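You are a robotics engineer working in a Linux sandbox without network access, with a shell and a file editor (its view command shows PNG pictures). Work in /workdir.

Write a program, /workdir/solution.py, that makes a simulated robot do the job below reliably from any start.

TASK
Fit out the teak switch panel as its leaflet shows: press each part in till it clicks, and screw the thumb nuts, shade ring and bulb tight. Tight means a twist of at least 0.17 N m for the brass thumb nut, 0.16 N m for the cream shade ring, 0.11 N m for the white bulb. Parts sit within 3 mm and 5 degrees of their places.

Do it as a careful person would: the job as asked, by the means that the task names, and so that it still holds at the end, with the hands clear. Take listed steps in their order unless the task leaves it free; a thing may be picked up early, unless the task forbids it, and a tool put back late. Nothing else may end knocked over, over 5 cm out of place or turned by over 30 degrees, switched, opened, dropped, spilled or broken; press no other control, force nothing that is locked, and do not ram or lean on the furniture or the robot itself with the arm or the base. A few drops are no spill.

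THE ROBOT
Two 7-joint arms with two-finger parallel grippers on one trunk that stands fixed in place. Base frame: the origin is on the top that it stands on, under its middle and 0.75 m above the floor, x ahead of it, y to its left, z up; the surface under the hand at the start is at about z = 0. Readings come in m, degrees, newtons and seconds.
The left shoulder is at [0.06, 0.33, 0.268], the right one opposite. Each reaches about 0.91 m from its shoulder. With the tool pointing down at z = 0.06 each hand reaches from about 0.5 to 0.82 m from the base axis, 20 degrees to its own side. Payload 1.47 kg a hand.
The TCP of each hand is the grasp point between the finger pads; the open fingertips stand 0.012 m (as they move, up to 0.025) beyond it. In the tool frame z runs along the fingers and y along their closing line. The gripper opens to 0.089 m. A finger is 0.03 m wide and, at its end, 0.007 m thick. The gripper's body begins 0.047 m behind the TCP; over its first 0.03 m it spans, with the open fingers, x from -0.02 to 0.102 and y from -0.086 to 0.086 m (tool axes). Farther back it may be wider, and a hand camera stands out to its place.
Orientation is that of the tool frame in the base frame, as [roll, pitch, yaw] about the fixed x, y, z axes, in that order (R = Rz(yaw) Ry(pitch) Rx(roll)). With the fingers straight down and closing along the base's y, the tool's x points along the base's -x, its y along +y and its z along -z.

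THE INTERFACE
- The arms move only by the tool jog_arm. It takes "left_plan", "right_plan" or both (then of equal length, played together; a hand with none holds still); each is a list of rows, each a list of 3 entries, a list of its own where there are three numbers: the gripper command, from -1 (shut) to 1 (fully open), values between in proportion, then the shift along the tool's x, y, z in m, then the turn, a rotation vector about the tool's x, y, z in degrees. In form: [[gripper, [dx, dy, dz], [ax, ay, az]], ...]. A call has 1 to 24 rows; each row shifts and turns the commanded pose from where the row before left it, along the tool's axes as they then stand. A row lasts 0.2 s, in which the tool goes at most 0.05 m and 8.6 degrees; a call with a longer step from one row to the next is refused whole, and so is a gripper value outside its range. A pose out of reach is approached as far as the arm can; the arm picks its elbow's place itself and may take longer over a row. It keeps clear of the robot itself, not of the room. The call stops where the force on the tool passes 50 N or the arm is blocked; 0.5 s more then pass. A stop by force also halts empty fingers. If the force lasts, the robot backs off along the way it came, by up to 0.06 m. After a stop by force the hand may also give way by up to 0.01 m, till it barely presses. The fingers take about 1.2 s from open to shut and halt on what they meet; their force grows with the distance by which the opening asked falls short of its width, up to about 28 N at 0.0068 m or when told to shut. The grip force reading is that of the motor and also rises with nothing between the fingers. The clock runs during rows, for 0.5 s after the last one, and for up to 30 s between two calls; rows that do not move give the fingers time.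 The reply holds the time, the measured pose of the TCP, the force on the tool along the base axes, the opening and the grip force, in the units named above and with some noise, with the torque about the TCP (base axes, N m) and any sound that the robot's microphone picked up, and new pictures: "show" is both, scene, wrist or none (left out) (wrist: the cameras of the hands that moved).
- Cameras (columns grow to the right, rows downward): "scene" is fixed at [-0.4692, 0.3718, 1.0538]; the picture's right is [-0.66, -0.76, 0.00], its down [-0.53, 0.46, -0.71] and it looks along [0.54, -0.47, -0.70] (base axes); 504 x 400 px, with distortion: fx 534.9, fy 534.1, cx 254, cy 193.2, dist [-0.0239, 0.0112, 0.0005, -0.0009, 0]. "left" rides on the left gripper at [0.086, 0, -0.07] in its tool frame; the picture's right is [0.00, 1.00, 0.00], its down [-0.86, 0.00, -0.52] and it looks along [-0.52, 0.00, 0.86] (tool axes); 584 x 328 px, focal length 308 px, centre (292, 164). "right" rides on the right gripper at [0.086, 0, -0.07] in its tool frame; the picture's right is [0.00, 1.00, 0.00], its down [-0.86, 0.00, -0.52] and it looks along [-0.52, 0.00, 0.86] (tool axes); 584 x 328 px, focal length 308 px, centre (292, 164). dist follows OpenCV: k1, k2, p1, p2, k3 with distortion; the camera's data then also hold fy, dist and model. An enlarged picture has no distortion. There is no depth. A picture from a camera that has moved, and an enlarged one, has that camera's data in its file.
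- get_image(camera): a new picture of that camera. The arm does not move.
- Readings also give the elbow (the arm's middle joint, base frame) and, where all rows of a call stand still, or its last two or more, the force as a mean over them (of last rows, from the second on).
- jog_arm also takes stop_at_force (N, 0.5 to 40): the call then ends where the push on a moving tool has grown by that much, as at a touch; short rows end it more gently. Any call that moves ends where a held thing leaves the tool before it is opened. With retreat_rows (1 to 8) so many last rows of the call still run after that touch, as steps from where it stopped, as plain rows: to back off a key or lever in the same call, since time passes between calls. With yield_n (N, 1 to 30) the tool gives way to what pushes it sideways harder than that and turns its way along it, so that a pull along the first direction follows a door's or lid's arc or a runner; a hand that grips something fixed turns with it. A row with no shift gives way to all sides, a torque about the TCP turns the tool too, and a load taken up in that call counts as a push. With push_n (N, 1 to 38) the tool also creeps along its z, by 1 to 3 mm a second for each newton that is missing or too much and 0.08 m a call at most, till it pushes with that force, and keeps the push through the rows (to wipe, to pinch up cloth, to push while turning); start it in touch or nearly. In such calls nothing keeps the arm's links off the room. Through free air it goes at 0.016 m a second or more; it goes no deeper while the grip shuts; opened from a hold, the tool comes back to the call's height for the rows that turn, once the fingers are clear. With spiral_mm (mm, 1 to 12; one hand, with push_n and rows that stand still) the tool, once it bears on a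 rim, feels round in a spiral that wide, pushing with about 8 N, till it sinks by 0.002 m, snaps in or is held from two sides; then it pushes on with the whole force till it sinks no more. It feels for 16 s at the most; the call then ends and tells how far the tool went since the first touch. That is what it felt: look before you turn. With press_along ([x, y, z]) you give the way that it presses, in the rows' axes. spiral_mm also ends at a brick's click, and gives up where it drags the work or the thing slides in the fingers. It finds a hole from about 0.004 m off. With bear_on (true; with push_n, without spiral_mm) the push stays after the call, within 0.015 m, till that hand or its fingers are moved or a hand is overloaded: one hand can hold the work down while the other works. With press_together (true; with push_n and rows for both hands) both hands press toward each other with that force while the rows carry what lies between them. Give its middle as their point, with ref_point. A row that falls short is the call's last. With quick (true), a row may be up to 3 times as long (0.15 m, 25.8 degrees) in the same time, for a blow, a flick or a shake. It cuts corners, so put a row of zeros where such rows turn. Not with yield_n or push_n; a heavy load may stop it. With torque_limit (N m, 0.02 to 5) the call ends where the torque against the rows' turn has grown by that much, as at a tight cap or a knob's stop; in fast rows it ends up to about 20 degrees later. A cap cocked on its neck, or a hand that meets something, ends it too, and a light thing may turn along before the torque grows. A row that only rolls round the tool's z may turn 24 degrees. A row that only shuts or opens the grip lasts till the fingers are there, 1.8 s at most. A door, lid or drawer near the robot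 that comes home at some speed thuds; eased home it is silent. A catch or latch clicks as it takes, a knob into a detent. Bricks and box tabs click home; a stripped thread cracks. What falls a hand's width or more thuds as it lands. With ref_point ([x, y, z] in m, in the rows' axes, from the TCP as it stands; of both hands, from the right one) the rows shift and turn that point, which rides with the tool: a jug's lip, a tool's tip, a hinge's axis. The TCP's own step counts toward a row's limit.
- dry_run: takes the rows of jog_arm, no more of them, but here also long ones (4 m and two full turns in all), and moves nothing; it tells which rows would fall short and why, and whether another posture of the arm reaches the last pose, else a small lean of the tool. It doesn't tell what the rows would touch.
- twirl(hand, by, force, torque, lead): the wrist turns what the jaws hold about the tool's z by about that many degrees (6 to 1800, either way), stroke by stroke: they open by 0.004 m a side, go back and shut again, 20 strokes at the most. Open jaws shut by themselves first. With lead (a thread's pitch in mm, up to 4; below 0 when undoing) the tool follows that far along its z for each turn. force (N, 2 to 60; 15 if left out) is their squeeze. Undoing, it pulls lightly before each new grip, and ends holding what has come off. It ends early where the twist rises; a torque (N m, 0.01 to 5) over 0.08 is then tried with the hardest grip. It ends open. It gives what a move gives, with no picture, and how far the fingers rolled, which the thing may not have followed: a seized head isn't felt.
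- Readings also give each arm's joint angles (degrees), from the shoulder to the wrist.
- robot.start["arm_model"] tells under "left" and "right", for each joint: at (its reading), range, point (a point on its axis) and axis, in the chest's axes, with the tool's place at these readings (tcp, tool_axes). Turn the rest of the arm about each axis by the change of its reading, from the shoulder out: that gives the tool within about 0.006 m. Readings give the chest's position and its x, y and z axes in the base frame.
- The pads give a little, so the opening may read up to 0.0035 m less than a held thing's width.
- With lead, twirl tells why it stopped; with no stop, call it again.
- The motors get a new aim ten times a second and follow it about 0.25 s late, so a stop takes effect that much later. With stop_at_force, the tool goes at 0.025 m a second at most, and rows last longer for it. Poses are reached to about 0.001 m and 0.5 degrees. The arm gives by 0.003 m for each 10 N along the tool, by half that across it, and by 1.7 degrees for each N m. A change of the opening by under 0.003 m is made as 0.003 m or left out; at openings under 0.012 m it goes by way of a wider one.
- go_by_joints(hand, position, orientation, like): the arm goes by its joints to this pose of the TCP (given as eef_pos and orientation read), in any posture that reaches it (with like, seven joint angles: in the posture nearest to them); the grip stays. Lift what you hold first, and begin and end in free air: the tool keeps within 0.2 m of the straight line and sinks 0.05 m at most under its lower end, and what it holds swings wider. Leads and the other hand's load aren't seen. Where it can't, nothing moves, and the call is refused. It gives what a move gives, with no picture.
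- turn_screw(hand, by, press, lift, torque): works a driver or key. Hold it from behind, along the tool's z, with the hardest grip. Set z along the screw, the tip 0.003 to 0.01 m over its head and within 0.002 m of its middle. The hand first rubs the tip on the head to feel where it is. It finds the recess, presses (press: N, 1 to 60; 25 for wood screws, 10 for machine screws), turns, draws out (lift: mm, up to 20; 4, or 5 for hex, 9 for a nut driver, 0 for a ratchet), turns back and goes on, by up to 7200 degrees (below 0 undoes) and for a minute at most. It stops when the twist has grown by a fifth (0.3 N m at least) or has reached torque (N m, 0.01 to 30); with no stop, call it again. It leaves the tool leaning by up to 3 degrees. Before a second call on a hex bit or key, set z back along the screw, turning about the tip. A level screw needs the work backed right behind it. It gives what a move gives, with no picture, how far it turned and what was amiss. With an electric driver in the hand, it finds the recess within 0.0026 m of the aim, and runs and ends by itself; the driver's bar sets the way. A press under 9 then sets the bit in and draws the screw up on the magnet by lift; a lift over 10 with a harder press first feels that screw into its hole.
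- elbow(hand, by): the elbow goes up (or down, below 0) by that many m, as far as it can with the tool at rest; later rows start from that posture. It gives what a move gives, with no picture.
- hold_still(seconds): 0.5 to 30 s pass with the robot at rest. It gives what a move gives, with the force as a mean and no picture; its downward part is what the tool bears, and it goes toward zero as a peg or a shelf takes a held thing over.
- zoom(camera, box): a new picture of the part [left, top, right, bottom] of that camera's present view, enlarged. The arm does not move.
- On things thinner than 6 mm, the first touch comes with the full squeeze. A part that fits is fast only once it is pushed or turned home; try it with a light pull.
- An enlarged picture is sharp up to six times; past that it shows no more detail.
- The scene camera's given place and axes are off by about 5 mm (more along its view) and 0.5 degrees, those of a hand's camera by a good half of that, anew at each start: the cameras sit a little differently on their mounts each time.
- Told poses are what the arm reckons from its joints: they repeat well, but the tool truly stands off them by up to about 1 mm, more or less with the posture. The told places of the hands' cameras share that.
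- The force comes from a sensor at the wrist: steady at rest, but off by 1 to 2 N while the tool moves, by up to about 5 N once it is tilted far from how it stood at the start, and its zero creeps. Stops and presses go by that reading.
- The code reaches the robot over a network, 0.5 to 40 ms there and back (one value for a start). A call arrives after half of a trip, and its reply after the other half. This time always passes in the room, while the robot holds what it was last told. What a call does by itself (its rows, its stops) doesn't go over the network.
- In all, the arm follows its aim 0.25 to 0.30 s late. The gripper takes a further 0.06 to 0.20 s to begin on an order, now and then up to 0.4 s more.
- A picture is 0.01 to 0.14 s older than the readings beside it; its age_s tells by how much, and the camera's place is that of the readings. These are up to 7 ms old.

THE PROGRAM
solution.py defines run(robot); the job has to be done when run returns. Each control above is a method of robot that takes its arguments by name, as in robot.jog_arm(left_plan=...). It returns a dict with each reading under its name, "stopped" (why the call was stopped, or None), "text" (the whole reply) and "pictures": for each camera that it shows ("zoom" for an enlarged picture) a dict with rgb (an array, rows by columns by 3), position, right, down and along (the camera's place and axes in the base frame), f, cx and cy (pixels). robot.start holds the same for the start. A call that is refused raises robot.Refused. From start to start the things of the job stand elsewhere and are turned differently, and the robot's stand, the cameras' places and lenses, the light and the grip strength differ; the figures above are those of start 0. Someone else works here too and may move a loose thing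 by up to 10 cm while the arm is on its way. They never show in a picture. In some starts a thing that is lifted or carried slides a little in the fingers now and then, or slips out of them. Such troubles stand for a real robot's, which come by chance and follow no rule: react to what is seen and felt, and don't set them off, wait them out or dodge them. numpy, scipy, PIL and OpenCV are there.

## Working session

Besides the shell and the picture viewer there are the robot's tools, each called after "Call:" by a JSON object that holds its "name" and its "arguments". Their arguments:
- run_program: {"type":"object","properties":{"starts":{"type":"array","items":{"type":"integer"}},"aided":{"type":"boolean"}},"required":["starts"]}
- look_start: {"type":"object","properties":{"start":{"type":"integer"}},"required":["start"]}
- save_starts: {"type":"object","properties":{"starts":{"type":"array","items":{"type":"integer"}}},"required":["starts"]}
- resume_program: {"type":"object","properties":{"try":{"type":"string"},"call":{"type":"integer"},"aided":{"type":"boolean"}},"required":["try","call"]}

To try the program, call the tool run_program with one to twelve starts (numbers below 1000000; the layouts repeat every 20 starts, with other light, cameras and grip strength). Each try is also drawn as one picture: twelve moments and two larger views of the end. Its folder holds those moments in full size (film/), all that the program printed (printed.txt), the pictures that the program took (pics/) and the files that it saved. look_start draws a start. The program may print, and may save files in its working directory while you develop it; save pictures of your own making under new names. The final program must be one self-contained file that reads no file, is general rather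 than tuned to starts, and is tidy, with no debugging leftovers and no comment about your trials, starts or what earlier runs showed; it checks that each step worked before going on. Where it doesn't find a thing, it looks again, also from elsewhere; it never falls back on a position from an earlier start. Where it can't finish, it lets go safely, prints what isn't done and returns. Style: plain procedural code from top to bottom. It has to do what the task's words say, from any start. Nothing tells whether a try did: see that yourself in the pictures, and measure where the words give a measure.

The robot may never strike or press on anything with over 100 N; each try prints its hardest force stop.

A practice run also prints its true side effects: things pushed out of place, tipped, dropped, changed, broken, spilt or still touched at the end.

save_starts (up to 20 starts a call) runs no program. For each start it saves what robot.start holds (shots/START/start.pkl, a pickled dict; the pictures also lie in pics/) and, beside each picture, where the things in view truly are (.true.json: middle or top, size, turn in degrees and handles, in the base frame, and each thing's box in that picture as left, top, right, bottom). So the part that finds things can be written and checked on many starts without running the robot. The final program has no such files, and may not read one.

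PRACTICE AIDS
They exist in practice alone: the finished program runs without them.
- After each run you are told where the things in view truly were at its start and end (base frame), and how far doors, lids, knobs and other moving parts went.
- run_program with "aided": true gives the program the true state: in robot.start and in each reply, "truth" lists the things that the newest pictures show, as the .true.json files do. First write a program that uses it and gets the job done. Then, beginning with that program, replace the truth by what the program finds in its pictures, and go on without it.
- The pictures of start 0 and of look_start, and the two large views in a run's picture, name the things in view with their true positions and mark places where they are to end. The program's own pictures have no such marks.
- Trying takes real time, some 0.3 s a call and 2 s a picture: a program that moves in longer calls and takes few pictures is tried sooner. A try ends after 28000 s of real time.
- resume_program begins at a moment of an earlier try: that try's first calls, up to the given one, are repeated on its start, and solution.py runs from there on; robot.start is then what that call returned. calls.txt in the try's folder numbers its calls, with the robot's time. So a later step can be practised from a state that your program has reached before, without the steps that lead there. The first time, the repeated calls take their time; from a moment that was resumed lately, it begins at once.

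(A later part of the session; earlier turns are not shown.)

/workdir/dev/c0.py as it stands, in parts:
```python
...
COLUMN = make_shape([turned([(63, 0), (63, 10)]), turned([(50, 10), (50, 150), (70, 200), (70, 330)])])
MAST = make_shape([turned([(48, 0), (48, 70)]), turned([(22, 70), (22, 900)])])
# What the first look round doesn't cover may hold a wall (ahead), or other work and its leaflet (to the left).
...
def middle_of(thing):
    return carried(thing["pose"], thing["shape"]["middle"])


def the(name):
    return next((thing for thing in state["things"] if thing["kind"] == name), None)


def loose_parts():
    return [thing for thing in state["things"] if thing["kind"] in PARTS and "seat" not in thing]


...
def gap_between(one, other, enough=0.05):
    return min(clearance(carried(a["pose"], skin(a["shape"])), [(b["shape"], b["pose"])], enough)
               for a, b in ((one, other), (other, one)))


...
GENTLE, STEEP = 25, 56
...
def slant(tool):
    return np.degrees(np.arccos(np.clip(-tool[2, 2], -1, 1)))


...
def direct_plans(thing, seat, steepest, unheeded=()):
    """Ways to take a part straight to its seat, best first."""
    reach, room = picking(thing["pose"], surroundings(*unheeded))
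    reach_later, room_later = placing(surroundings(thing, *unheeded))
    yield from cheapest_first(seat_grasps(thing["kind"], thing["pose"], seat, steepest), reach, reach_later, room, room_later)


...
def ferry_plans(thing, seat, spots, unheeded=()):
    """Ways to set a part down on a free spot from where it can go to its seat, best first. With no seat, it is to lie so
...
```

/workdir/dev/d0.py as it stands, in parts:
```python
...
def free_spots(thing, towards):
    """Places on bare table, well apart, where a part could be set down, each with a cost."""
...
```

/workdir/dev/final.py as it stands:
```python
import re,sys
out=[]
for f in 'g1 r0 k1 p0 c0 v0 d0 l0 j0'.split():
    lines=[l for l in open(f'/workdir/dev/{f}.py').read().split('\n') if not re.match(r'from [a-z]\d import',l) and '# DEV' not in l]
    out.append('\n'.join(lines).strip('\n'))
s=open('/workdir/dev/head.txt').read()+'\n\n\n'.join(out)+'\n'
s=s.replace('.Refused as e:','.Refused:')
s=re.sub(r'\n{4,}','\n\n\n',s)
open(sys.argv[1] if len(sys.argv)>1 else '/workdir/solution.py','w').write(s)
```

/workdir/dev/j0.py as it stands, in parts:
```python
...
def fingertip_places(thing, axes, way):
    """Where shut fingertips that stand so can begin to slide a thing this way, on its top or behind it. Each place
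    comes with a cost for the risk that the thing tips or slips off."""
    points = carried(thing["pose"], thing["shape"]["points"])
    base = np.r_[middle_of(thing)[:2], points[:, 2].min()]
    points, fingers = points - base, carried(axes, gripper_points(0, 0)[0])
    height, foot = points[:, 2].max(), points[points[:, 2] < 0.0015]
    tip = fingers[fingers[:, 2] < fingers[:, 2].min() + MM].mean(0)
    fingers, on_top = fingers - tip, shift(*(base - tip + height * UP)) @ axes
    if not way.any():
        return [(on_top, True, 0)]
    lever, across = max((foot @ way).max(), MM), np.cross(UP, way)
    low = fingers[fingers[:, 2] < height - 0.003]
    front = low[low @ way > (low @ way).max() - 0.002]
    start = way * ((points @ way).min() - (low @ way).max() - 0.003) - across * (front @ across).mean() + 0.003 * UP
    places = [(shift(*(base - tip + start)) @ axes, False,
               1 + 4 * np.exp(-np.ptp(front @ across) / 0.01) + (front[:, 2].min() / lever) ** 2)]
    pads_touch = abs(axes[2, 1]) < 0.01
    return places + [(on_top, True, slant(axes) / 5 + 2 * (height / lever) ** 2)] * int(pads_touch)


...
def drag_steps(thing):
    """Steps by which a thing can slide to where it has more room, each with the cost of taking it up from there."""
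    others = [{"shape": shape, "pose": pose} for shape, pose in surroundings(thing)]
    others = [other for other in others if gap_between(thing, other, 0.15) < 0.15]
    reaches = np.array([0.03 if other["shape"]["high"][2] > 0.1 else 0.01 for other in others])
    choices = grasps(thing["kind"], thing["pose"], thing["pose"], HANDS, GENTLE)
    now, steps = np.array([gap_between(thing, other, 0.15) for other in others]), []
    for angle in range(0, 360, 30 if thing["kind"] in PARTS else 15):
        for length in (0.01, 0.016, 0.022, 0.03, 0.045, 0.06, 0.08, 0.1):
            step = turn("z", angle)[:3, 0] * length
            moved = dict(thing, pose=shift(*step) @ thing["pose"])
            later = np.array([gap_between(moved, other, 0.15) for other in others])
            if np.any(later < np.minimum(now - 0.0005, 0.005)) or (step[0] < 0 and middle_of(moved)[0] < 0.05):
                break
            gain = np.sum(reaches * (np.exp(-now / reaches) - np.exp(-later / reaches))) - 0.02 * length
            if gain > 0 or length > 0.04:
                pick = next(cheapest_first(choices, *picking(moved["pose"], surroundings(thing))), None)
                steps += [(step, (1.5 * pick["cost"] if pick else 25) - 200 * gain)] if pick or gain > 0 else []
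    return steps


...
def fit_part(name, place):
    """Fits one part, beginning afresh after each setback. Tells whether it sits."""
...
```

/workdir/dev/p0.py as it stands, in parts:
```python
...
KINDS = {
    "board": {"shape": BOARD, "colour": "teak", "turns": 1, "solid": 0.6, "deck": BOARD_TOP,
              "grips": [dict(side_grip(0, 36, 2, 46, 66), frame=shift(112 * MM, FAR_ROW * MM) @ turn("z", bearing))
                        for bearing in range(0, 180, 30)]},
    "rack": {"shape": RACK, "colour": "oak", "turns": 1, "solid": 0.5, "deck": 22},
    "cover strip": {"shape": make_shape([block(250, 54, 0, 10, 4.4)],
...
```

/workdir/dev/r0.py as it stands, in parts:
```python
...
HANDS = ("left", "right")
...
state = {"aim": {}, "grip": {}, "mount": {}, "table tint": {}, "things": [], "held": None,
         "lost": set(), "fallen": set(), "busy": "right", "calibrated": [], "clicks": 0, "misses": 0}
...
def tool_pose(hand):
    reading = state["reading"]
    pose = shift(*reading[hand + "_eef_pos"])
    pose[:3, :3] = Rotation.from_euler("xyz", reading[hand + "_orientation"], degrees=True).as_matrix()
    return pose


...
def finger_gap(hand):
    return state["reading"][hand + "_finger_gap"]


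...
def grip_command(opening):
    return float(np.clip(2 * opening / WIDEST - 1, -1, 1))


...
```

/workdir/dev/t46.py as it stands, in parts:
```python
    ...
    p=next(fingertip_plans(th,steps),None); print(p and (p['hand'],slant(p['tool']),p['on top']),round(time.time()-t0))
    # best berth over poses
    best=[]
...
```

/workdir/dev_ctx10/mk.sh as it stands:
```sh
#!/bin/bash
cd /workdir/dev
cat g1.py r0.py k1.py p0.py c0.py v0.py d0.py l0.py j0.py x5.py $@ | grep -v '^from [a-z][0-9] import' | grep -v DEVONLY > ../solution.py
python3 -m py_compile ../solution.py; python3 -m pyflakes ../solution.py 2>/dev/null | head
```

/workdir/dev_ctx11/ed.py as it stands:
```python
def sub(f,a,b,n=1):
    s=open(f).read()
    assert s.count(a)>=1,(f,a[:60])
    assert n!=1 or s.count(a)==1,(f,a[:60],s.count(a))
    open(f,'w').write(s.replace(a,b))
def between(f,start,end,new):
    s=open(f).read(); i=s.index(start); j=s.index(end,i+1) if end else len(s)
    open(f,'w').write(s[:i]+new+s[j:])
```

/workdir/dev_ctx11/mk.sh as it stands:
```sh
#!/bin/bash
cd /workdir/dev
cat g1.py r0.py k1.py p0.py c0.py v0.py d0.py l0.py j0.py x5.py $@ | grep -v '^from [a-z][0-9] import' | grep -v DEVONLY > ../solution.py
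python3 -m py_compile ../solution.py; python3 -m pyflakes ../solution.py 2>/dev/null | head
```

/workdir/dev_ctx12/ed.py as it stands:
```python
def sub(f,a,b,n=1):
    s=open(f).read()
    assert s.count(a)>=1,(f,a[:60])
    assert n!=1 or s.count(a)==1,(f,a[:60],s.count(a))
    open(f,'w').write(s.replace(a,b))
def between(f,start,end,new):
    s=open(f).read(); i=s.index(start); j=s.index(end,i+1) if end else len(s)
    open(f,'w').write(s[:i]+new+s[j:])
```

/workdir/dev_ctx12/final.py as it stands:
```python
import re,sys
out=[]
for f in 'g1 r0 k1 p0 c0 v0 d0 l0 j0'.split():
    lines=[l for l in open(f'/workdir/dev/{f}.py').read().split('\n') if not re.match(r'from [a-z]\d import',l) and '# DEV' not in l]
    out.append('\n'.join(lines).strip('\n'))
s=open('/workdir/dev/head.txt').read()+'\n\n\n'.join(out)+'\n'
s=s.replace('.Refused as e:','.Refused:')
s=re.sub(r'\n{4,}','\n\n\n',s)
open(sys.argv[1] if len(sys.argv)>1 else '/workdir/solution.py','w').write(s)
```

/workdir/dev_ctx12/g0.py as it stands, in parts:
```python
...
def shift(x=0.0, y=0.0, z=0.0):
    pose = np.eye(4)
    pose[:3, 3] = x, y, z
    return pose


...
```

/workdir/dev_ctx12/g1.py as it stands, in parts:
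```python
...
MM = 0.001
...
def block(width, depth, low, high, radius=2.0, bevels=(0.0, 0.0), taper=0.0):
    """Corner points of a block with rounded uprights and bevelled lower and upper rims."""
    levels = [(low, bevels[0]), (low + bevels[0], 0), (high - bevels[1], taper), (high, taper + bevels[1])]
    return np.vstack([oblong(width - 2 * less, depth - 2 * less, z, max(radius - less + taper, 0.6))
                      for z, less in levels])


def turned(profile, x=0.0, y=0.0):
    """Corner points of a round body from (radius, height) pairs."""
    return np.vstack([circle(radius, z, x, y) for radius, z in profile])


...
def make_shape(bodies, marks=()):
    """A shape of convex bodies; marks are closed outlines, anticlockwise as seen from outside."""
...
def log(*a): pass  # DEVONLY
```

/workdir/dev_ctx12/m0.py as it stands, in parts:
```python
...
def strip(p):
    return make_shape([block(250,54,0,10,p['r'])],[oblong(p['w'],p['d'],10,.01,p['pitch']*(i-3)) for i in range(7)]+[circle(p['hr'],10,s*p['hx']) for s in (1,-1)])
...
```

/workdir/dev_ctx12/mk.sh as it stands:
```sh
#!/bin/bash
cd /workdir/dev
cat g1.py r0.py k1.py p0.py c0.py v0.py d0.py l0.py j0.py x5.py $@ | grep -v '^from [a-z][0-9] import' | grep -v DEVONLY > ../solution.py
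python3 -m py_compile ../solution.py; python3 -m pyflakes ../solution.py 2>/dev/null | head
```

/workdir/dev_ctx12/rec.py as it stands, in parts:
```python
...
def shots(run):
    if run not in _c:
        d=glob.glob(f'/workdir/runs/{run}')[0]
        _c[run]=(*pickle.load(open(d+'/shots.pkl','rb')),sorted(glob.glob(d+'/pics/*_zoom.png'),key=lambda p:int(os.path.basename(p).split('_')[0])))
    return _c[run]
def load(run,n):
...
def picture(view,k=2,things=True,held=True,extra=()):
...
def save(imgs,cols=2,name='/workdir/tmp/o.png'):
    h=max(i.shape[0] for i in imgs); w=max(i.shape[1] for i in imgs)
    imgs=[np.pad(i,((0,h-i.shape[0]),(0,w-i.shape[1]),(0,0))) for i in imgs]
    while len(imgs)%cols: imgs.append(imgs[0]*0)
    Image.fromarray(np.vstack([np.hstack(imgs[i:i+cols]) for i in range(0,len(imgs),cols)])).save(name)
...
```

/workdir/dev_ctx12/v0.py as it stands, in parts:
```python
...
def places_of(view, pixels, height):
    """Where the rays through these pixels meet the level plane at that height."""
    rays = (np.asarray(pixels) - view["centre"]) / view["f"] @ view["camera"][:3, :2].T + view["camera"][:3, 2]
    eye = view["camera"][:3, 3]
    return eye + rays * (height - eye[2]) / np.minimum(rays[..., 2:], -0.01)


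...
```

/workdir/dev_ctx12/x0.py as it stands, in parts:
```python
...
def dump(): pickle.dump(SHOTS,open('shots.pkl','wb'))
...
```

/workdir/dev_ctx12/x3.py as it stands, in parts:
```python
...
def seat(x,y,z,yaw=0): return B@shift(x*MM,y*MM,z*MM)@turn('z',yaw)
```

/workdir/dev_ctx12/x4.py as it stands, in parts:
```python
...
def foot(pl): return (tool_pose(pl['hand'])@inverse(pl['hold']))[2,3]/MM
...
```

View /workdir/start0/pics/000_scene.png

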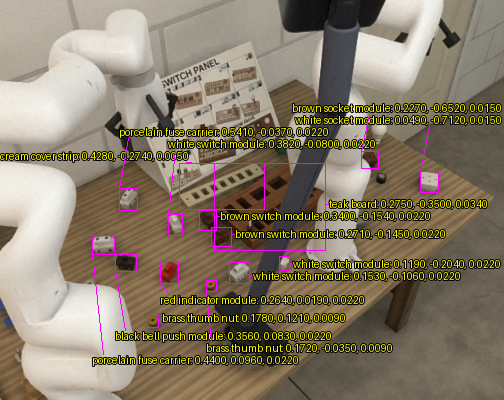

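```bash
cd /workdir/dev; cat > t48.py <<'E'
from rec import *
a=load('047_start1',42); b=load('047_start1',41)
for pa,pb in (((307,157),(310,214)),((440,156),(418,252))):
    for z in (0.06,0.07,0.08,0.09,0.1,0.11,0.12): print(z,places_of(a,np.array(pa,float),z)[:2],places_of(b,np.array(pb,float),z)[:2])
out=[]
for n in (41,42):
    v=load('047_start1',n); out.append(picture(v,1.5,things=False,extra=[(dict(MAST),np.eye(4)@shift(z=0.0001),(255,0,0))]))
save(out)
E
OMP_NUM_THREADS=1 python3 t48.py
```

```text
0.06 [ 0.059 -0.025] [ 0.078 -0.019]
0.07 [ 0.062 -0.025] [ 0.076 -0.02 ]
0.08 [ 0.065 -0.026] [ 0.075 -0.022]
0.09 [ 0.068 -0.026] [ 0.074 -0.023]
0.1 [ 0.071 -0.027] [ 0.072 -0.024]
0.11 [ 0.074 -0.028] [ 0.071 -0.025]
0.12 [ 0.077 -0.028] [ 0.07  -0.026]
0.06 [0.059 0.049] [0.077 0.05 ]
0.07 [0.062 0.044] [0.076 0.045]
0.08 [0.065 0.039] [0.075 0.04 ]
0.09 [0.068 0.034] [0.073 0.035]
0.1 [0.071 0.029] [0.072 0.031]
0.11 [0.074 0.024] [0.071 0.026]
0.12 [0.077 0.019] [0.069 0.021]
```

```bash
cd /workdir/dev; python3 - <<'E'
from ed import *
sub('c0.py','''turned([(22, 70), (22, 900)])])''','''turned([(22, 70), (22, 900)]), block(100, 56, 92, 104, x=22)])''')
sub('j0.py','''    pads_touch = abs(axes[2, 1]) < 0.01
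    return places + [(on_top, True, slant(axes) / 5 + 2 * (height / lever) ** 2)] * int(pads_touch)''','''    if abs(axes[2, 1]) < 0.01:
        places += [(shift(*way * lever * share) @ on_top, True, slant(axes) / 5 + 2 * (height / lever) ** 2 + 20 * share)
                   for share in (0, 0.6)]
    return places''')
sub('j0.py','''    now, steps = np.array([gap_between(thing, other, 0.15) for other in others]), []
''','''    now, steps = np.array([gap_between(thing, other, 0.15) for other in others]), []
    glancing = [0.008 * (other["shape"] is COLUMN and thing["kind"] in state["fallen"]) for other in others]
''')
sub('j0.py','''np.minimum(now - 0.0005, 0.005)) or''','''np.minimum(now - 0.0005, 0.005) - glancing) or''')
sub('j0.py','''    """Steps by which a thing can slide to where it has more room, each with the cost of taking it up from there."""''','''    """Steps by which a thing can slide to where it has more room, each with the cost of taking it up from there. One that
    has fallen against a column may glance off its round foot."""''')
E
grep -n "^def block" -A6 g1.py
cat > t49.py <<'E'
from rec import *
import time,c0,re
NEW=c0.MAST; OLD=make_shape([turned([(48, 0), (48, 70)]), turned([(22, 70), (22, 900)])])
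seen=set()
for d in sorted(glob.glob('/workdir/runs/04[1-5]_start*'))[::-1]:
    run=os.path.basename(d); lay=int(run.split('start')[1])%20
    if lay in seen or not os.path.exists(d+'/shots.pkl'): continue
    seen.add(lay); shot=None; 
    if lay%2!=int(sys.argv[1]): continue
    for l in open(d+'/log.txt'):
        if l.startswith('SHOT'): shot=int(l.split()[1])
        if l.startswith('====='): part=eval(re.search(r'\(.*\)',l).group(0))
        if l.startswith('PLAN'):
            p=np.array(re.search(r'\[(.*?)\]',l).group(1).split(),float)
            if np.hypot(*p[:2])<0.15:
                v=load(run,shot); state['aim']={h:v['tool'] for h in HANDS}
                th=min(loose_parts(),key=lambda t:np.linalg.norm(middle_of(t)-p)); seat=the('board')['pose']@shift(*np.array(part[1])*MM); res=[]
                for c0.MAST in (OLD,NEW):
                    q=next(direct_plans(th,seat,GENTLE),None) or next(ferry_plans(th,seat,free_spots(th,seat[:3,3])),None)
                    res.append(q and (q['seating'],round(q['cost'],1)))
                print(run,th['kind'],p[:2],res,flush=True)
E
export OMP_NUM_THREADS=1; timeout 250 python3 t49.py 0 > /tmp/a1 & timeout 250 python3 t49.py 1 > /tmp/a2; wait; cat /tmp/a1 /tmp/a2; sed -i 's/    # best berth/    continue\n    # best berth/; s/    th=min/    state["fallen"]={name}; forget([t for t in loose_parts() if t["kind"]=="charger" and middle_of(t)[0]<0.1]); th=min/' t46.py; timeout 200 python3 t46.py | cut -c1-300
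```

```text
81:def block(width, depth, low, high, radius=2.0, bevels=(0.0, 0.0), taper=0.0):
82-    """Corner points of a block with rounded uprights and bevelled lower and upper rims."""
83-    levels = [(low, bevels[0]), (low + bevels[0], 0), (high - bevels[1], taper), (high, taper + bevels[1])]
84-    return np.vstack([oblong(width - 2 * less, depth - 2 * less, z, max(radius - less + taper, 0.6))
85-                      for z, less in levels])
86-
87-Traceback (most recent call last):
  File "/workdir/dev/t49.py", line 1, in <module>
    from rec import *
  File "/workdir/dev/rec.py", line 6, in <module>
    import j0
  File "/workdir/dev/j0.py", line 1, in <module>
    from l0 import *
  File "/workdir/dev/l0.py", line 1, in <module>
    from d0 import *
  File "/workdir/dev/d0.py", line 1, in <module>
    from v0 import *
  File "/workdir/dev/v0.py", line 1, in <module>
    from c0 import *
  File "/workdir/dev/c0.py", line 23, in <module>
    MAST = make_shape([turned([(48, 0), (48, 70)]), turned([(22, 70), (22, 900)]), block(100, 56, 92, 104, x=22)])
                                                                                   ~~~~~^^^^^^^^^^^^^^^^^^^^^^^^
TypeError: block() got an unexpected keyword argument 'x'
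Traceback (most recent call last):
  File "/workdir/dev/t49.py", line 1, in <module>
    from rec import *
  File "/workdir/dev/rec.py", line 6, in <module>
    import j0
  File "/workdir/dev/j0.py", line 1, in <module>
    from l0 import *
  File "/workdir/dev/l0.py", line 1, in <module>
    from d0 import *
  File "/workdir/dev/d0.py", line 1, in <module>
    from v0 import *
  File "/workdir/dev/v0.py", line 1, in <module>
    from c0 import *
  File "/workdir/dev/c0.py", line 23, in <module>
    MAST = make_shape([turned([(48, 0), (48, 70)]), turned([(22, 70), (22, 900)]), block(100, 56, 92, 104, x=22)])
                                                                                   ~~~~~^^^^^^^^^^^^^^^^^^^^^^^^
TypeError: block() got an unexpected keyword argument 'x'
Traceback (most recent call last):
  File "/workdir/dev/t46.py", line 1, in <module>
    from rec import *
  File "/workdir/dev/rec.py", line 6, in <module>
    import j0
  File "/workdir/dev/j0.py", line 1, in <module>
    from l0 import *
  File "/workdir/dev/l0.py", line 1, in <module>
    from d0 import *
  File "/workdir/dev/d0.py", line 1, in <module>
    from v0 import *
  File "/workdir/dev/v0.py", line 1, in <module>
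    from c0 import *
  File "/workdir/dev/c0.py", line 23, in <module>
    MAST = make_shape([turned([(48, 0), (48, 70)]), turned([(22, 70), (22, 900)]), block(100, 56, 92, 104, x=22)])
                                                                                   ~~~~~^^^^^^^^^^^^^^^^^^^^^^^^
TypeError: block() got an unexpected keyword argument 'x'
```

```bash
cd /workdir/dev; python3 - <<'E'
from ed import *
sub('c0.py','''block(100, 56, 92, 104, x=22)])''','''block(100, 56, 92, 104, 5) + [0.022, 0, 0]])''')
E
export OMP_NUM_THREADS=1; timeout 250 python3 t49.py 0 > /tmp/a1 & timeout 250 python3 t49.py 1 > /tmp/a2; wait; cat /tmp/a1 /tmp/a2; timeout 200 python3 t46.py | cut -c1-300
```

```text
045_start170 white module [ 0.115 -0.011] [(True, 2.5), (True, 3.6)]
045_start168 brown module [0.005 0.089] [(True, 6.3), (True, 6.3)]
045_start166 brown module [ 0.072 -0.111] [(True, 2.5), (True, 3.4)]
045_start166 fuse carrier [0.042 0.097] [(True, 3.2), (True, 3.3)]
045_start164 white module [0.089 0.05 ] [(True, 2.6), (True, 3.4)]
045_start164 knob [ 0.074 -0.066] [(True, 2.4), (True, 3.0)]
044_start158 white module [0.01  0.121] [(True, 3.4), (True, 3.9)]
044_start158 brown module [0.104 0.005] [(True, 3.6), (True, 7.1)]
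044_start152 fuse carrier [0.104 0.107] [(True, 2.1), (True, 2.1)]
043_start134 brown module [0.085 0.034] [(True, 5.3), (True, 6.9)]
043_start134 thumb nut [ 0.106 -0.075] [(True, 1.2), (True, 2.3)]
045_start169 white module [ 0.089 -0.107] [(True, 3.0), (True, 4.4)]
045_start167 white module [ 0.074 -0.062] [(True, 2.6), (True, 3.2)]
045_start167 brown module [0.101 0.037] [(True, 4.4), (True, 5.8)]
045_start167 brown module [0.057 0.091] [(True, 3.4), (True, 4.0)]
045_start165 brown module [ 0.125 -0.025] [(True, 5.5), (True, 5.9)]
045_start165 thumb nut [ 0.039 -0.131] [(True, 3.5), (True, 3.5)]
045_start161 white module [ 0.094 -0.012] [(True, 3.2), (False, -1.5)]
045_start161 night light [ 0.031 -0.115] [(True, 3.7), (True, 3.7)]
044_start153 fuse carrier [ 0.105 -0.013] [(True, 2.1), (True, 3.2)]
044_start151 fuse carrier [ 0.096 -0.064] [(True, 2.3), (True, 3.3)]
043_start139 red module [ 0.094 -0.069] [(True, 3.7), (True, 4.6)]
043_start139 knob [0.132 0.041] [None, None]
043_start137 red module [0.109 0.05 ] [(True, 2.5), (True, 2.9)]
043_start135 fuse carrier [ 0.08  -0.066] [(True, 2.9), (True, 3.3)]
brown module [ 0.036 -0.26   0.012] [[0.0, 0.01, 1.0], [0.0, 1.0, -0.01], [-1.0, 0.0, 0.0]]
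16 [([0.08, 0.0], 24.1), ([0.1, 0.0], 4.8), ([0.009, 0.005], 24.8), ([0.014, 0.008], 24.7), ([0.019, 0.011], 24.9), ([0.026, 0.015], 24.5)] 1
('right', 40.00000000000001, False) 3
white module [ 0.05  -0.034  0.012] [[0.0, 0.32, -0.95], [0.0, -0.95, -0.32], [-1.0, 0.0, 0.0]]
24 [([0.01, 0.0], 23.0), ([0.016, 0.0], 22.1), ([0.022, 0.0], 21.4), ([0.03, 0.0], 20.5), ([0.045, 0.0], 19.4), ([0.06, 0.0], -1.3)] 5
('left', 29.999999999999993, True) 18
```

```bash
cd /workdir/dev; cat > mkres2.py <<'E'
import pickle,sys,base64,zlib,glob,re
table={}
for a in sys.argv[1:]:
    run,n=a.split(':'); n=int(n)
    S,ex=pickle.load(open(f'/workdir/runs/{run}/shots.pkl','rb')); sh=S[n]
    for l in open(f'/workdir/runs/{run}/log.txt'):
        if l.startswith('====='): part=eval(re.search(r'\(.*\)',l).group(0))
        if l.strip()==f'SHOT {n}': break
    calls=[l.split() for l in open(f'/workdir/runs/{run}/calls.txt') if l.split()[-1]=='jog_arm' and l[0].isdigit()]
    c=min(calls,key=lambda c:abs(float(c[1])-sh['clock'])); print(run,n,part,'call',c[0],c[1],sh['held'] and 'HELD')
    table[sh['clock']]=({k:sh[k] for k in('mount','tint','lost','things','hand')},ex,part)
blob=base64.b64encode(zlib.compress(pickle.dumps(table)))
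open('xr.py','w').write(f'''
import base64,zlib
def run(robot):
    table=pickle.loads(zlib.decompress(base64.b64decode({blob!r})))
    sh,ex,part=table[min(table,key=lambda c:abs(c-robot.start['clock']))]
    state.update(robot=robot, reading=robot.start); state.update(ex)
    state.update(mount=sh['mount'],lost=set(sh['lost']),fallen={{part[0]}},busy=sh['hand']); state['table tint']=sh['tint']
    for t in sh['things']:
        t['shape']=KINDS[t['kind']]['shape'] if t['kind'] in KINDS else make_shape([t['shape']]); t['guesses']=[t]; t.setdefault('fast',True) if 'seat' in t else 0
    state['things']=sh['things']
    for hand in HANDS: state["aim"][hand], state["grip"][hand] = tool_pose(hand), grip_command(finger_gap(hand))
    try:
        log("=====", part, round(state["reading"]["clock"]), round(time.process_time()))
        print(part,fit_part(*part))
    finally: dump()
''')
E
OMP_NUM_THREADS=1 python3 mkres2.py 047_start0:73 047_start2:210 047_start6:49 047_start7:52 047_start1:42 047_start5:60 047_start0:117; ./mk.sh xr.py
```

```text
047_start0 73 ('thumb nut', (83, -45, 56)) call 814 1010.2 None
047_start2 210 ('thumb nut', (-143, -45, 56)) call 1515 2161.8 None
047_start6 49 ('white module', (-1, -45, 15)) call 444 501.1 None
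047_start7 52 ('brown module', (28, -45, 15)) call 466 548.8 None
047_start1 42 ('white module', (-1, -45, 15)) call 400 443.4 None
047_start5 60 ('thumb nut', (83, -45, 56)) call 667 910.6 None
047_start0 117 ('fuse carrier', (-95, 38, 15)) call 1342 1500.9 None
```

Call:
{"name": "resume_program", "arguments": {"try": "047_start0", "call": 814}}

```text
start 0: the program ran to its end; ended at 1797 s after 786 calls; force stops 1, the hardest at 50 N; side effects: none; picture: runs/048_start0/film.png
truly, at the start (base frame, m): teak board middle [0.275, -0.35, 0.034], turned -90.0 degrees; cream cover strip middle [0.428, -0.274, 0.005], turned -98.0 degrees; red indicator module middle [0.264, 0.019, 0.022], turned 26.0 degrees; white switch module middle [0.382, -0.08, 0.022], turned 74.0 degrees; white switch module middle [0.119, -0.204, 0.022], turned 97.0 degrees; brown switch module middle [0.34, -0.154, 0.022], turned -92.0 degrees; white switch module middle [0.153, -0.106, 0.022], turned 3.0 degrees; brown switch module middle [0.271, -0.145, 0.022], turned -11.0 degrees; black bell push module middle [0.356, 0.083, 0.022], turned 132.0 degrees; brass thumb nut middle [0.178, 0.121, 0.009], turned -68.0 degrees; brass thumb nut middle [0.172, -0.035, 0.009], turned 59.0 degrees; porcelain fuse carrier middle [0.541, -0.037, 0.022], turned -150.0 degrees; porcelain fuse carrier middle [0.44, 0.096, 0.022], turned -32.0 degrees; white socket module middle [0.049, -0.712, 0.015], turned 125.0 degrees; brown socket module middle [0.227, -0.652, 0.015], turned 60.0 degrees; black charger middle [0.316, -0.573, 0.011], turned 119.0 degrees
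truly, at the end (base frame, m): teak board middle [0.275, -0.35, 0.034], turned -90.0 degrees; cream cover strip middle [0.229, -0.319, 0.066], turned -90.0 degrees; red indicator module middle [0.23, -0.233, 0.037], turned -90.0 degrees; white switch module middle [0.23, -0.291, 0.037], turned 90.0 degrees; white switch module middle [0.23, -0.262, 0.037], turned -90.0 degrees; brown switch module middle [0.23, -0.32, 0.037], turned -91.0 degrees; black bell push module middle [0.229, -0.404, 0.055], turned -1.0 degrees; brass thumb nut middle [0.23, -0.207, 0.067], turned -106.0 degrees; brass thumb nut middle [0.218, -0.018, 0.009], turned -128.0 degrees; porcelain fuse carrier middle [0.541, -0.037, 0.022], turned -150.0 degrees; porcelain fuse carrier middle [0.44, 0.096, 0.022], turned -32.0 degrees; white socket module middle [0.049, -0.712, 0.015], turned 125.0 degrees; green night light middle [0.423, -0.494, 0.031], turned 33.0 degrees; grey regulator module middle [0.084, -0.451, 0.021], turned 65.0 degrees; black regulator knob middle [0.15, -0.63, 0.01], turned 166.0 degrees; white bulb middle [0.272, -0.756, 0.039], turned 146.0 degrees
thumb nut: the arm can't get to the seat
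thumb nut: the arm can't get to the seat
thumb nut: the arm can't get to the seat
thumb nut: the part has slid too far for its seat
thumb nut: the arm can't get to the seat
thumb nut: the part has slid too far for its seat
thumb nut: the arm can't get to the seat
thumb nut: the arm can't get to the seat
thumb nut: the arm can't get to the seat
('thumb nut', (83, -45, 56)) False
```

Call:
{"name": "resume_program", "arguments": {"try": "047_start6", "call": 444}}

```text
start 6: the program ran to its end; ended at 625 s after 102 calls; force stops 0; side effects: none; picture: runs/049_start6/film.png
truly, at the start (base frame, m): teak board middle [0.257, -0.239, 0.034], turned -87.0 degrees; cream cover strip middle [0.397, -0.239, 0.005], turned -94.0 degrees; red indicator module middle [0.256, 0.079, 0.022], turned 20.0 degrees; white switch module middle [0.314, 0.053, 0.022], turned 16.0 degrees; white switch module middle [0.417, 0.11, 0.022], turned -164.0 degrees; brown switch module middle [0.073, -0.111, 0.022], turned -17.0 degrees; white switch module middle [0.342, 0.128, 0.022], turned 101.0 degrees; brown switch module middle [0.102, 0.207, 0.022], turned 37.0 degrees; brass thumb nut middle [0.406, 0.047, 0.009], turned 21.0 degrees; brass thumb nut middle [0.307, -0.033, 0.009], turned -107.0 degrees; porcelain fuse carrier middle [0.042, 0.097, 0.022], turned -99.0 degrees; porcelain fuse carrier middle [0.18, 0.012, 0.022], turned -114.0 degrees; white socket module middle [0.502, -0.631, 0.015], turned -157.0 degrees; brown socket module middle [0.082, -0.231, 0.015], turned -123.0 degrees; black charger middle [0.312, -0.53, 0.011], turned 157.0 degrees; green night light middle [0.395, -0.411, 0.031], turned 158.0 degrees
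truly, at the end (base frame, m): teak board middle [0.257, -0.239, 0.034], turned -87.0 degrees; cream cover strip middle [0.397, -0.239, 0.005], turned -94.0 degrees; red indicator module middle [0.207, -0.124, 0.037], turned -87.0 degrees; white switch module middle [0.209, -0.153, 0.037], turned 92.0 degrees; white switch module middle [0.213, -0.24, 0.037], turned 93.0 degrees; brown switch module middle [0.211, -0.211, 0.037], turned -87.0 degrees; white switch module middle [0.21, -0.182, 0.037], turned -87.0 degrees; brown switch module middle [0.102, 0.207, 0.022], turned 37.0 degrees; brass thumb nut middle [0.406, 0.047, 0.009], turned 21.0 degrees; brass thumb nut middle [0.307, -0.033, 0.009], turned -107.0 degrees; porcelain fuse carrier middle [0.042, 0.097, 0.022], turned -99.0 degrees; porcelain fuse carrier middle [0.18, 0.012, 0.022], turned -114.0 degrees; brown socket module middle [0.082, -0.231, 0.015], turned -123.0 degrees; black charger middle [0.312, -0.53, 0.011], turned 157.0 degrees; grey regulator module middle [0.233, -0.468, 0.021], turned 21.0 degrees; cream shade ring middle [0.15, -0.487, 0.008], turned -61.0 degrees
('white module', (-1, -45, 15)) True
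```

Call:
{"name": "resume_program", "arguments": {"try": "047_start7", "call": 466}}

```text
start 7: the program ran to its end; ended at 1133 s after 451 calls; force stops 0; side effects: none; picture: runs/050_start7/film.png
truly, at the start (base frame, m): teak board middle [0.281, -0.246, 0.034], turned -91.0 degrees; cream cover strip middle [0.439, -0.241, 0.005], turned -88.0 degrees; red indicator module middle [0.248, 0.205, 0.022], turned 151.0 degrees; white switch module middle [0.341, 0.167, 0.022], turned 38.0 degrees; white switch module middle [0.291, 0.021, 0.022], turned -4.0 degrees; brown switch module middle [0.126, 0.143, 0.022], turned 99.0 degrees; white switch module middle [0.074, -0.062, 0.022], turned 116.0 degrees; brown switch module middle [0.101, 0.037, 0.022], turned -87.0 degrees; black bell push module middle [0.289, 0.098, 0.022], turned 162.0 degrees; brass thumb nut middle [0.19, 0.004, 0.009], turned -45.0 degrees; brass thumb nut middle [0.371, 0.017, 0.009], turned 66.0 degrees; porcelain fuse carrier middle [0.522, 0.056, 0.022], turned -21.0 degrees; porcelain fuse carrier middle [0.547, 0.14, 0.022], turned 137.0 degrees; white socket module middle [0.345, -0.526, 0.015], turned 63.0 degrees; brown socket module middle [0.359, -0.667, 0.015], turned 119.0 degrees; black charger middle [0.423, -0.415, 0.011], turned 119.0 degrees
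truly, at the end (base frame, m): teak board middle [0.281, -0.246, 0.034], turned -91.0 degrees; cream cover strip middle [0.439, -0.241, 0.005], turned -88.0 degrees; white switch module middle [0.237, -0.244, 0.037], turned -92.0 degrees; brown switch module middle [0.143, -0.31, 0.012], turned -51.0 degrees; black bell push module middle [0.289, 0.098, 0.022], turned 162.0 degrees; brass thumb nut middle [0.19, 0.004, 0.009], turned -45.0 degrees; brass thumb nut middle [0.371, 0.017, 0.009], turned 66.0 degrees; porcelain fuse carrier middle [0.522, 0.056, 0.022], turned -21.0 degrees; porcelain fuse carrier middle [0.547, 0.14, 0.022], turned 137.0 degrees; white socket module middle [0.345, -0.526, 0.015], turned 63.0 degrees; brown socket module middle [0.359, -0.667, 0.015], turned 119.0 degrees; black charger middle [0.423, -0.415, 0.011], turned 119.0 degrees; green night light middle [0.466, -0.504, 0.031], turned 47.0 degrees; grey regulator module middle [0.242, -0.459, 0.021], turned 81.0 degrees; black regulator knob middle [0.055, -0.192, 0.01], turned -72.0 degrees; cream shade ring middle [0.467, -0.621, 0.008], turned -176.0 degrees
brown module: no fingertip gets to the brown module
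brown module: no fingertip gets to the brown module
brown module: no fingertip gets to the brown module
brown module: no fingertip gets to the brown module
brown module: no fingertip gets to the brown module
('brown module', (28, -45, 15)) False
```

Call:
{"name": "resume_program", "arguments": {"try": "047_start1", "call": 400}}

```text
start 1: the program ran to its end; ended at 656 s after 177 calls; force stops 0; side effects: none; picture: runs/051_start1/film.png
truly, at the start (base frame, m): teak board middle [0.263, -0.019, 0.034], turned -92.0 degrees; cream cover strip middle [0.411, -0.073, 0.005], turned -81.0 degrees; red indicator module middle [0.177, 0.194, 0.022], turned -161.0 degrees; white switch module middle [0.452, 0.372, 0.022], turned -123.0 degrees; white switch module middle [0.094, -0.012, 0.022], turned 26.0 degrees; brown switch module middle [0.314, 0.236, 0.022], turned 90.0 degrees; white switch module middle [0.293, 0.288, 0.022], turned -94.0 degrees; brown switch module middle [0.427, 0.265, 0.022], turned 94.0 degrees; black bell push module middle [0.179, 0.265, 0.022], turned 110.0 degrees; brass thumb nut middle [0.387, 0.329, 0.009], turned -172.0 degrees; brass thumb nut middle [0.448, 0.19, 0.009], turned 56.0 degrees; porcelain fuse carrier middle [0.267, 0.389, 0.022], turned 140.0 degrees; porcelain fuse carrier middle [0.185, 0.444, 0.022], turned -68.0 degrees; white socket module middle [0.256, -0.399, 0.015], turned 162.0 degrees; brown socket module middle [0.126, -0.103, 0.015], turned 20.0 degrees; black charger middle [0.514, -0.314, 0.011], turned 165.0 degrees
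truly, at the end (base frame, m): teak board middle [0.263, -0.019, 0.034], turned -92.0 degrees; cream cover strip middle [0.411, -0.073, 0.005], turned -81.0 degrees; red indicator module middle [0.222, 0.1, 0.037], turned -92.0 degrees; white switch module middle [0.22, 0.042, 0.037], turned 88.0 degrees; white switch module middle [0.218, -0.016, 0.037], turned -92.0 degrees; brown switch module middle [0.219, 0.013, 0.037], turned -92.0 degrees; white switch module middle [0.221, 0.071, 0.037], turned -92.0 degrees; brown switch module middle [0.058, 0.037, 0.023], turned 62.0 degrees; black bell push module middle [0.179, 0.265, 0.022], turned 110.0 degrees; brass thumb nut middle [0.387, 0.329, 0.009], turned -172.0 degrees; brass thumb nut middle [0.448, 0.19, 0.009], turned 56.0 degrees; porcelain fuse carrier middle [0.267, 0.389, 0.022], turned 140.0 degrees; porcelain fuse carrier middle [0.185, 0.444, 0.022], turned -68.0 degrees; white socket module middle [0.256, -0.399, 0.015], turned 162.0 degrees; brown socket module middle [0.126, -0.103, 0.015], turned 20.0 degrees; black charger middle [0.514, -0.314, 0.011], turned 165.0 degrees
('white module', (-1, -45, 15)) True
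```

```bash
cd /workdir/runs; f(){ grep -v "^  t\|SPOT\|SETTLE\|^BOARD\|^SHOT" $1/log.txt | cut -c1-$2 | head -$3; }; f 048_start0 175 22; echo; f 050_start7 150 200 | grep -v "REHEARSED\|dry" | head -24; grep -c REHEARSED 050_start7/log.txt; grep "STOP" 048_start0/log.txt | head -4 | cut -c1-260
```

```text
===== ('thumb nut', (83, -45, 56)) 1043 1
KEYS ['stopped', 'text', '1.00 times; it has an f, cx and cy of its own', 'pictures']
LOOK thumb nut [ 0.291 -0.059  0.011] []
LOOK thumb nut [0.289 0.239 0.009] [('knob', 0.46, -0.1, [1.0, 66.0, 4.0], [('white module', 0.42)]), ('thumb nut', 0.58, 1.0, [2.0, 1.0, 0.0], [])]
LOOK thumb nut [ 0.178 -0.215  0.011] []
LOOK thumb nut [0.29  0.241 0.009] [('knob', 0.29, -0.1, [-2.0, 61.0, 4.0], []), ('thumb nut', 0.55, 1.0, [-0.0, -0.0, 0.0], [])]
DRAG thumb nut left [0.  0.1 0. ] 10 False
LOOK thumb nut [ 0.175 -0.112  0.011] [('thumb nut', 0.77, -0.0, [2.0, -13.0, 0.0], [])]
REHEARSED left 6.9 True
PLAN thumb nut left seat False c6.9 w24 o40 s8/8 a0 [ 0.176 -0.125  0.011] [ 0.28  -0.054  0.011]
HOVER thumb nut sure 0.77 share 0.77 [0.512 0.6   0.   ] 1.4
HELD thumb nut [-0.9  -0.02  0.65] [-0.  -0.7  0. ] 0.79 1
LOOK thumb nut [ 0.288 -0.059  0.011] [('thumb nut', 0.81, -0.0, [2.0, 0.0, -0.0], [])]
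REHEARSED left 0.9 True
PLAN thumb nut left seat False c0.9 w24 o40 s41/50 a0 [ 0.29  -0.059  0.011] [ 0.336 -0.077  0.012]
HOVER thumb nut sure 0.80 share 0.80 [-0.   -0.16  0.  ] 0.2
HELD thumb nut [-1.6   0.16  0.43] [ 0.  -1.5 -0. ] 0.85 1
LOOK thumb nut [ 0.336 -0.077  0.021] [('thumb nut', 0.78, 1.0, [0.0, -0.0, -12.0], [])]
REHEARSED right 4.4 True
PLAN thumb nut right seat True c4.4 w24 o40 s0/0 a0 [ 0.336 -0.077  0.009] [ 0.23  -0.433  0.056]
HOVER thumb nut sure 0.88 share 0.88 [1.317 1.701 0.   ] 0.5
HELD thumb nut [-0.06 -0.14  0.61] [0.  0.1 0. ] 0.87 1

===== ('brown module', (28, -45, 15)) 549 1
KEYS ['stopped', 'text', '1.00 times; it has an f, cx and cy of its own', 'pictures']
LOOK brown module [ 0.036 -0.26   0.012] [('brown module', 0.56, 0.0, [0.0, -0.0, 0.0], [])]
DRAG brown module right [0.1 0.  0. ] 40 False
LOOK brown module [ 0.136 -0.26   0.012] [('brown module', 0.59, 0.0, [-17.0, -17.0, 0.0], [])]
DRAG brown module left [-0.009  0.005  0.   ] 20 False
LOOK brown module [ 0.111 -0.272  0.012] [('brown module', 0.62, 0.0, [8.0, -5.0, 0.0], [])]
DRAG brown module left [-0.009  0.005  0.   ] 20 False
LOOK brown module [ 0.11  -0.271  0.012] [('brown module', 0.65, 0.0, [6.0, -3.0, 0.0], [])]
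DRAG brown module left [ 0.009 -0.005  0.   ] 30 False
LOOK brown module [ 0.125 -0.279  0.012] [('brown module', 0.58, 0.0, [-8.0, 3.0, 0.0], [])]
DRAG brown module left [ 0.009 -0.005  0.   ] 30 False
LOOK brown module [ 0.126 -0.281  0.012] [('brown module', 0.57, 0.0, [-8.0, 4.0, 0.0], [])]
DRAG brown module left [-0.009  0.005  0.   ] 20 False
LOOK brown module [ 0.11  -0.272  0.012] [('brown module', 0.63, 0.0, [6.0, -2.0, 0.0], [])]
DRAG brown module left [ 0.009 -0.005  0.   ] 30 False
LOOK brown module [ 0.125 -0.279  0.012] [('brown module', 0.55, 0.0, [-8.0, 3.0, 0.0], [])]
DRAG brown module left [ 0.009 -0.005  0.   ] 30 False
LOOK brown module [ 0.126 -0.281  0.012] [('brown module', 0.5, 0.0, [-8.0, 4.0, 0.0], [])]
DRAG brown module left [ 0.009 -0.005  0.   ] 30 False
LOOK brown module [ 0.127 -0.282  0.012] [('brown module', 0.67, 0.0, [-4.0, 4.0, 0.0], [])]
DRAG brown module left [ 0.009 -0.005  0.   ] 30 False
LOOK brown module [ 0.131 -0.283  0.012] [('brown module', 0.62, 0.0, [-5.0, 3.0, 0.0], [])]
DRAG brown module right [ 0.023 -0.039  0.   ] 30 False
0
  t1218 jog l 289.1 -62.7 32.1 | -172.6 -0.6 -30.1 F 0.0 -0.3 -0.2 T 0.08 0.02 0.01 g 0.0223 27.9 q 74 19 -12 129 -5 36 36 {'stop_at_force': 3} STOP 
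  t1301 jog r 234.6 -433.4 109.5 | -179.9 0.3 0.3 F -0.2 0.1 3.1 T 0.11 0.12 0.00 g 0.022 27.9 q -28 -51 -3 177 -3 55 -29  STOP ['stopped in row 2 (right hand): the force on the tool passed its limit at 50 N (the readings are from after the stop); the commande
  t1311 jog r 288.2 -54.5 25.6 | 179.7 -0.5 90.0 F 0.5 -0.9 -0.2 T 0.08 0.09 0.00 g 0.022 27.6 q 51 4 -0 153 0 22 -40 {'stop_at_force': 3} STOP 
  t1354 jog r 286.4 -56.0 27.1 | 179.9 0.6 119.9 F 0.6 -0.4 -0.4 T 0.07 0.06 0.00 g 0.022 27.3 q 51 4 -0 153 -2 24 -68 {'stop_at_force': 3} STOP 
```

```bash
cd /workdir/dev; OMP_NUM_THREADS=1 python3 final.py; awk 'length>128 {print FILENAME":"FNR": "$0}' ../solution.py; python3 - <<'E'
import ast,re,collections
s=open('/workdir/solution.py').read(); t=ast.parse(s)
names=collections.Counter(re.findall(r'[A-Za-z_]\w*',s))
defs=[n.name for n in ast.walk(t) if isinstance(n,(ast.FunctionDef,ast.ClassDef))]+[x.id for n in t.body if isinstance(n,ast.Assign) for g in n.targets for x in ast.walk(g) if isinstance(x,ast.Name)]+[a.asname or a.name for n in t.body if isinstance(n,(ast.Import,ast.ImportFrom)) for a in n.names]
print('unused',[d for d in defs if names[d]<2]); print('dups',[d for d,c in collections.Counter(n.name for n in t.body if isinstance(n,ast.FunctionDef)).items() if c>1])
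import builtins,symtable
top=symtable.symtable(s,'s','exec'); g={x.get_name() for x in top.get_symbols() if x.is_assigned() or x.is_imported() or x.is_namespace()}|set(dir(builtins))
def walk(tb):
    for x in tb.get_symbols():
        if x.is_global() and x.is_referenced() and x.get_name() not in g: print('undefined',tb.get_name(),x.get_name())
    for c in tb.get_children(): walk(c)
walk(top)
for f in ast.walk(t):
    if isinstance(f,ast.FunctionDef):
        st={x.id for x in ast.walk(f) if isinstance(x,ast.Name) and isinstance(x.ctx,ast.Store)}; ld={x.id for x in ast.walk(f) if isinstance(x,ast.Name) and isinstance(x.ctx,ast.Load)}
        if st-ld-{'_'}: print('unused local',f.name,st-ld-{'_'})
print(re.findall(r'.*except .* as e:.*',s), re.findall(r'.*(?:DEV|log\(|open\(|truth).*',s))
E
grep -n "^\s*#\|  # " ../solution.py | cut -c1-150; sed -n 1,22p ../solution.py; wc -l ../solution.py
```

```text
../solution.py:500:               for side in np.linspace(0, 360 / (turns or 1), 1 + round(16 * np.sin(np.radians(slant)) / turns) if turns else 2)[:-1]]
../solution.py:948:         grip = dict(grip, frame=turn("z", bearing) @ grip["frame"], deepest=-99 if fall and not grip["cost"] else grip["deepest"])
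../solution.py:1070:         picks = best_of_each_hand(ferry_grasps(name, thing["pose"], landing), 8, *picking(thing["pose"], surroundings(*unheeded)))
../solution.py:1080:             plans += [dict(pick, goal=raised(rest, pick["fall"]), rest=rest, onward=onward, seating=False, cost=pick["cost"] + cost)
../solution.py:1565:         low, high = places[places[:, 0] > front + 0.12, 1].min(initial=9), places[places[:, 0] > front + 0.12, 1].max(initial=-9)
../solution.py:1864:     state["held"] = {"thing": thing, "hand": hand, "hold": plan["hold"], "width": plan["width"], "rolls": plan.get("rolls", [0])}
../solution.py:1920:     plans = [dict(held, rolls=[0], goal=shift(*spot) @ turn("z", angle) @ landing, cost=cost + (slant(landing @ held["hold"]) / 30) ** 2)
unused []
dups []
[] ['    tints = np.log(cv2.GaussianBlur(rgb, (0, 0), 0.8) + 6) @ mixes.T']
19:# ---------------------------------------------------------------- poses
69:# ---------------------------------------------------------------- shapes (given in mm)
130:# ---------------------------------------------------------------- moving the arms
269:# ---------------------------------------------------------------- the arm's postures
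275:FOLDED = 0.135  # from the shoulder to the wrist, with the elbow shut
340:# ---------------------------------------------------------------- the parts (mm, z up from the foot)
381:# The least and the most by which a colour is lighter, warmer and greener than the table.
402:# "turns" is how many turns about z look alike (0: round), "entry" how far above its seat a part first touches (mm),
403:# "solid" how much of its outline its colour fills, "rests" what it can lie on, and "deck" the height of a flat top.
404:# "thread" holds the pitch (mm), the twist to ask for (N m), the squeeze (N) and the thread's length (mm).
464:# The leaflet's steps: the parts of each, and where their feet sit on the board (x, y, z in mm).
507:# After a fall the strip may also lie on the board, or lean on it.
512:# ---------------------------------------------------------------- keeping clear
533:# What the first look round doesn't cover may hold a wall (ahead), or other work and its leaflet (to the left).
702:# ---------------------------------------------------------------- getting about
828:# An arm that waits stands out on its own side, where it leaves the most room for the other; it comes and goes by its gate.
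851:# ---------------------------------------------------------------- choosing a grasp
1093:# ---------------------------------------------------------------- pictures
1156:# ---------------------------------------------------------------- fitting shapes to pictures
1274:# ---------------------------------------------------------------- finding things
1528:# ---------------------------------------------------------------- a map of the table
1601:# ---------------------------------------------------------------- looking round
1828:# ---------------------------------------------------------------- taking and leaving parts
2062:# ---------------------------------------------------------------- fitting parts to the board
2263:# ---------------------------------------------------------------- the job
"""Fits out the teak switch panel as its leaflet shows.

The hands' cameras survey the table and are calibrated on the board. Then each part in the leaflet's order is found
again from near, gripped, lined up over its seat by sight, and pressed in till it clicks or screwed on till it is tight.
After any setback the part is looked for afresh and tried another way.
"""
import functools
import heapq
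import itertools

import cv2
import numpy as np
from scipy.spatial import ConvexHull
from scipy.spatial.transform import Rotation

MM = 0.001
UP = np.array([0.0, 0.0, 1.0])

# ---------------------------------------------------------------- poses


def turn(axis, degrees):
2478 ../solution.py
```

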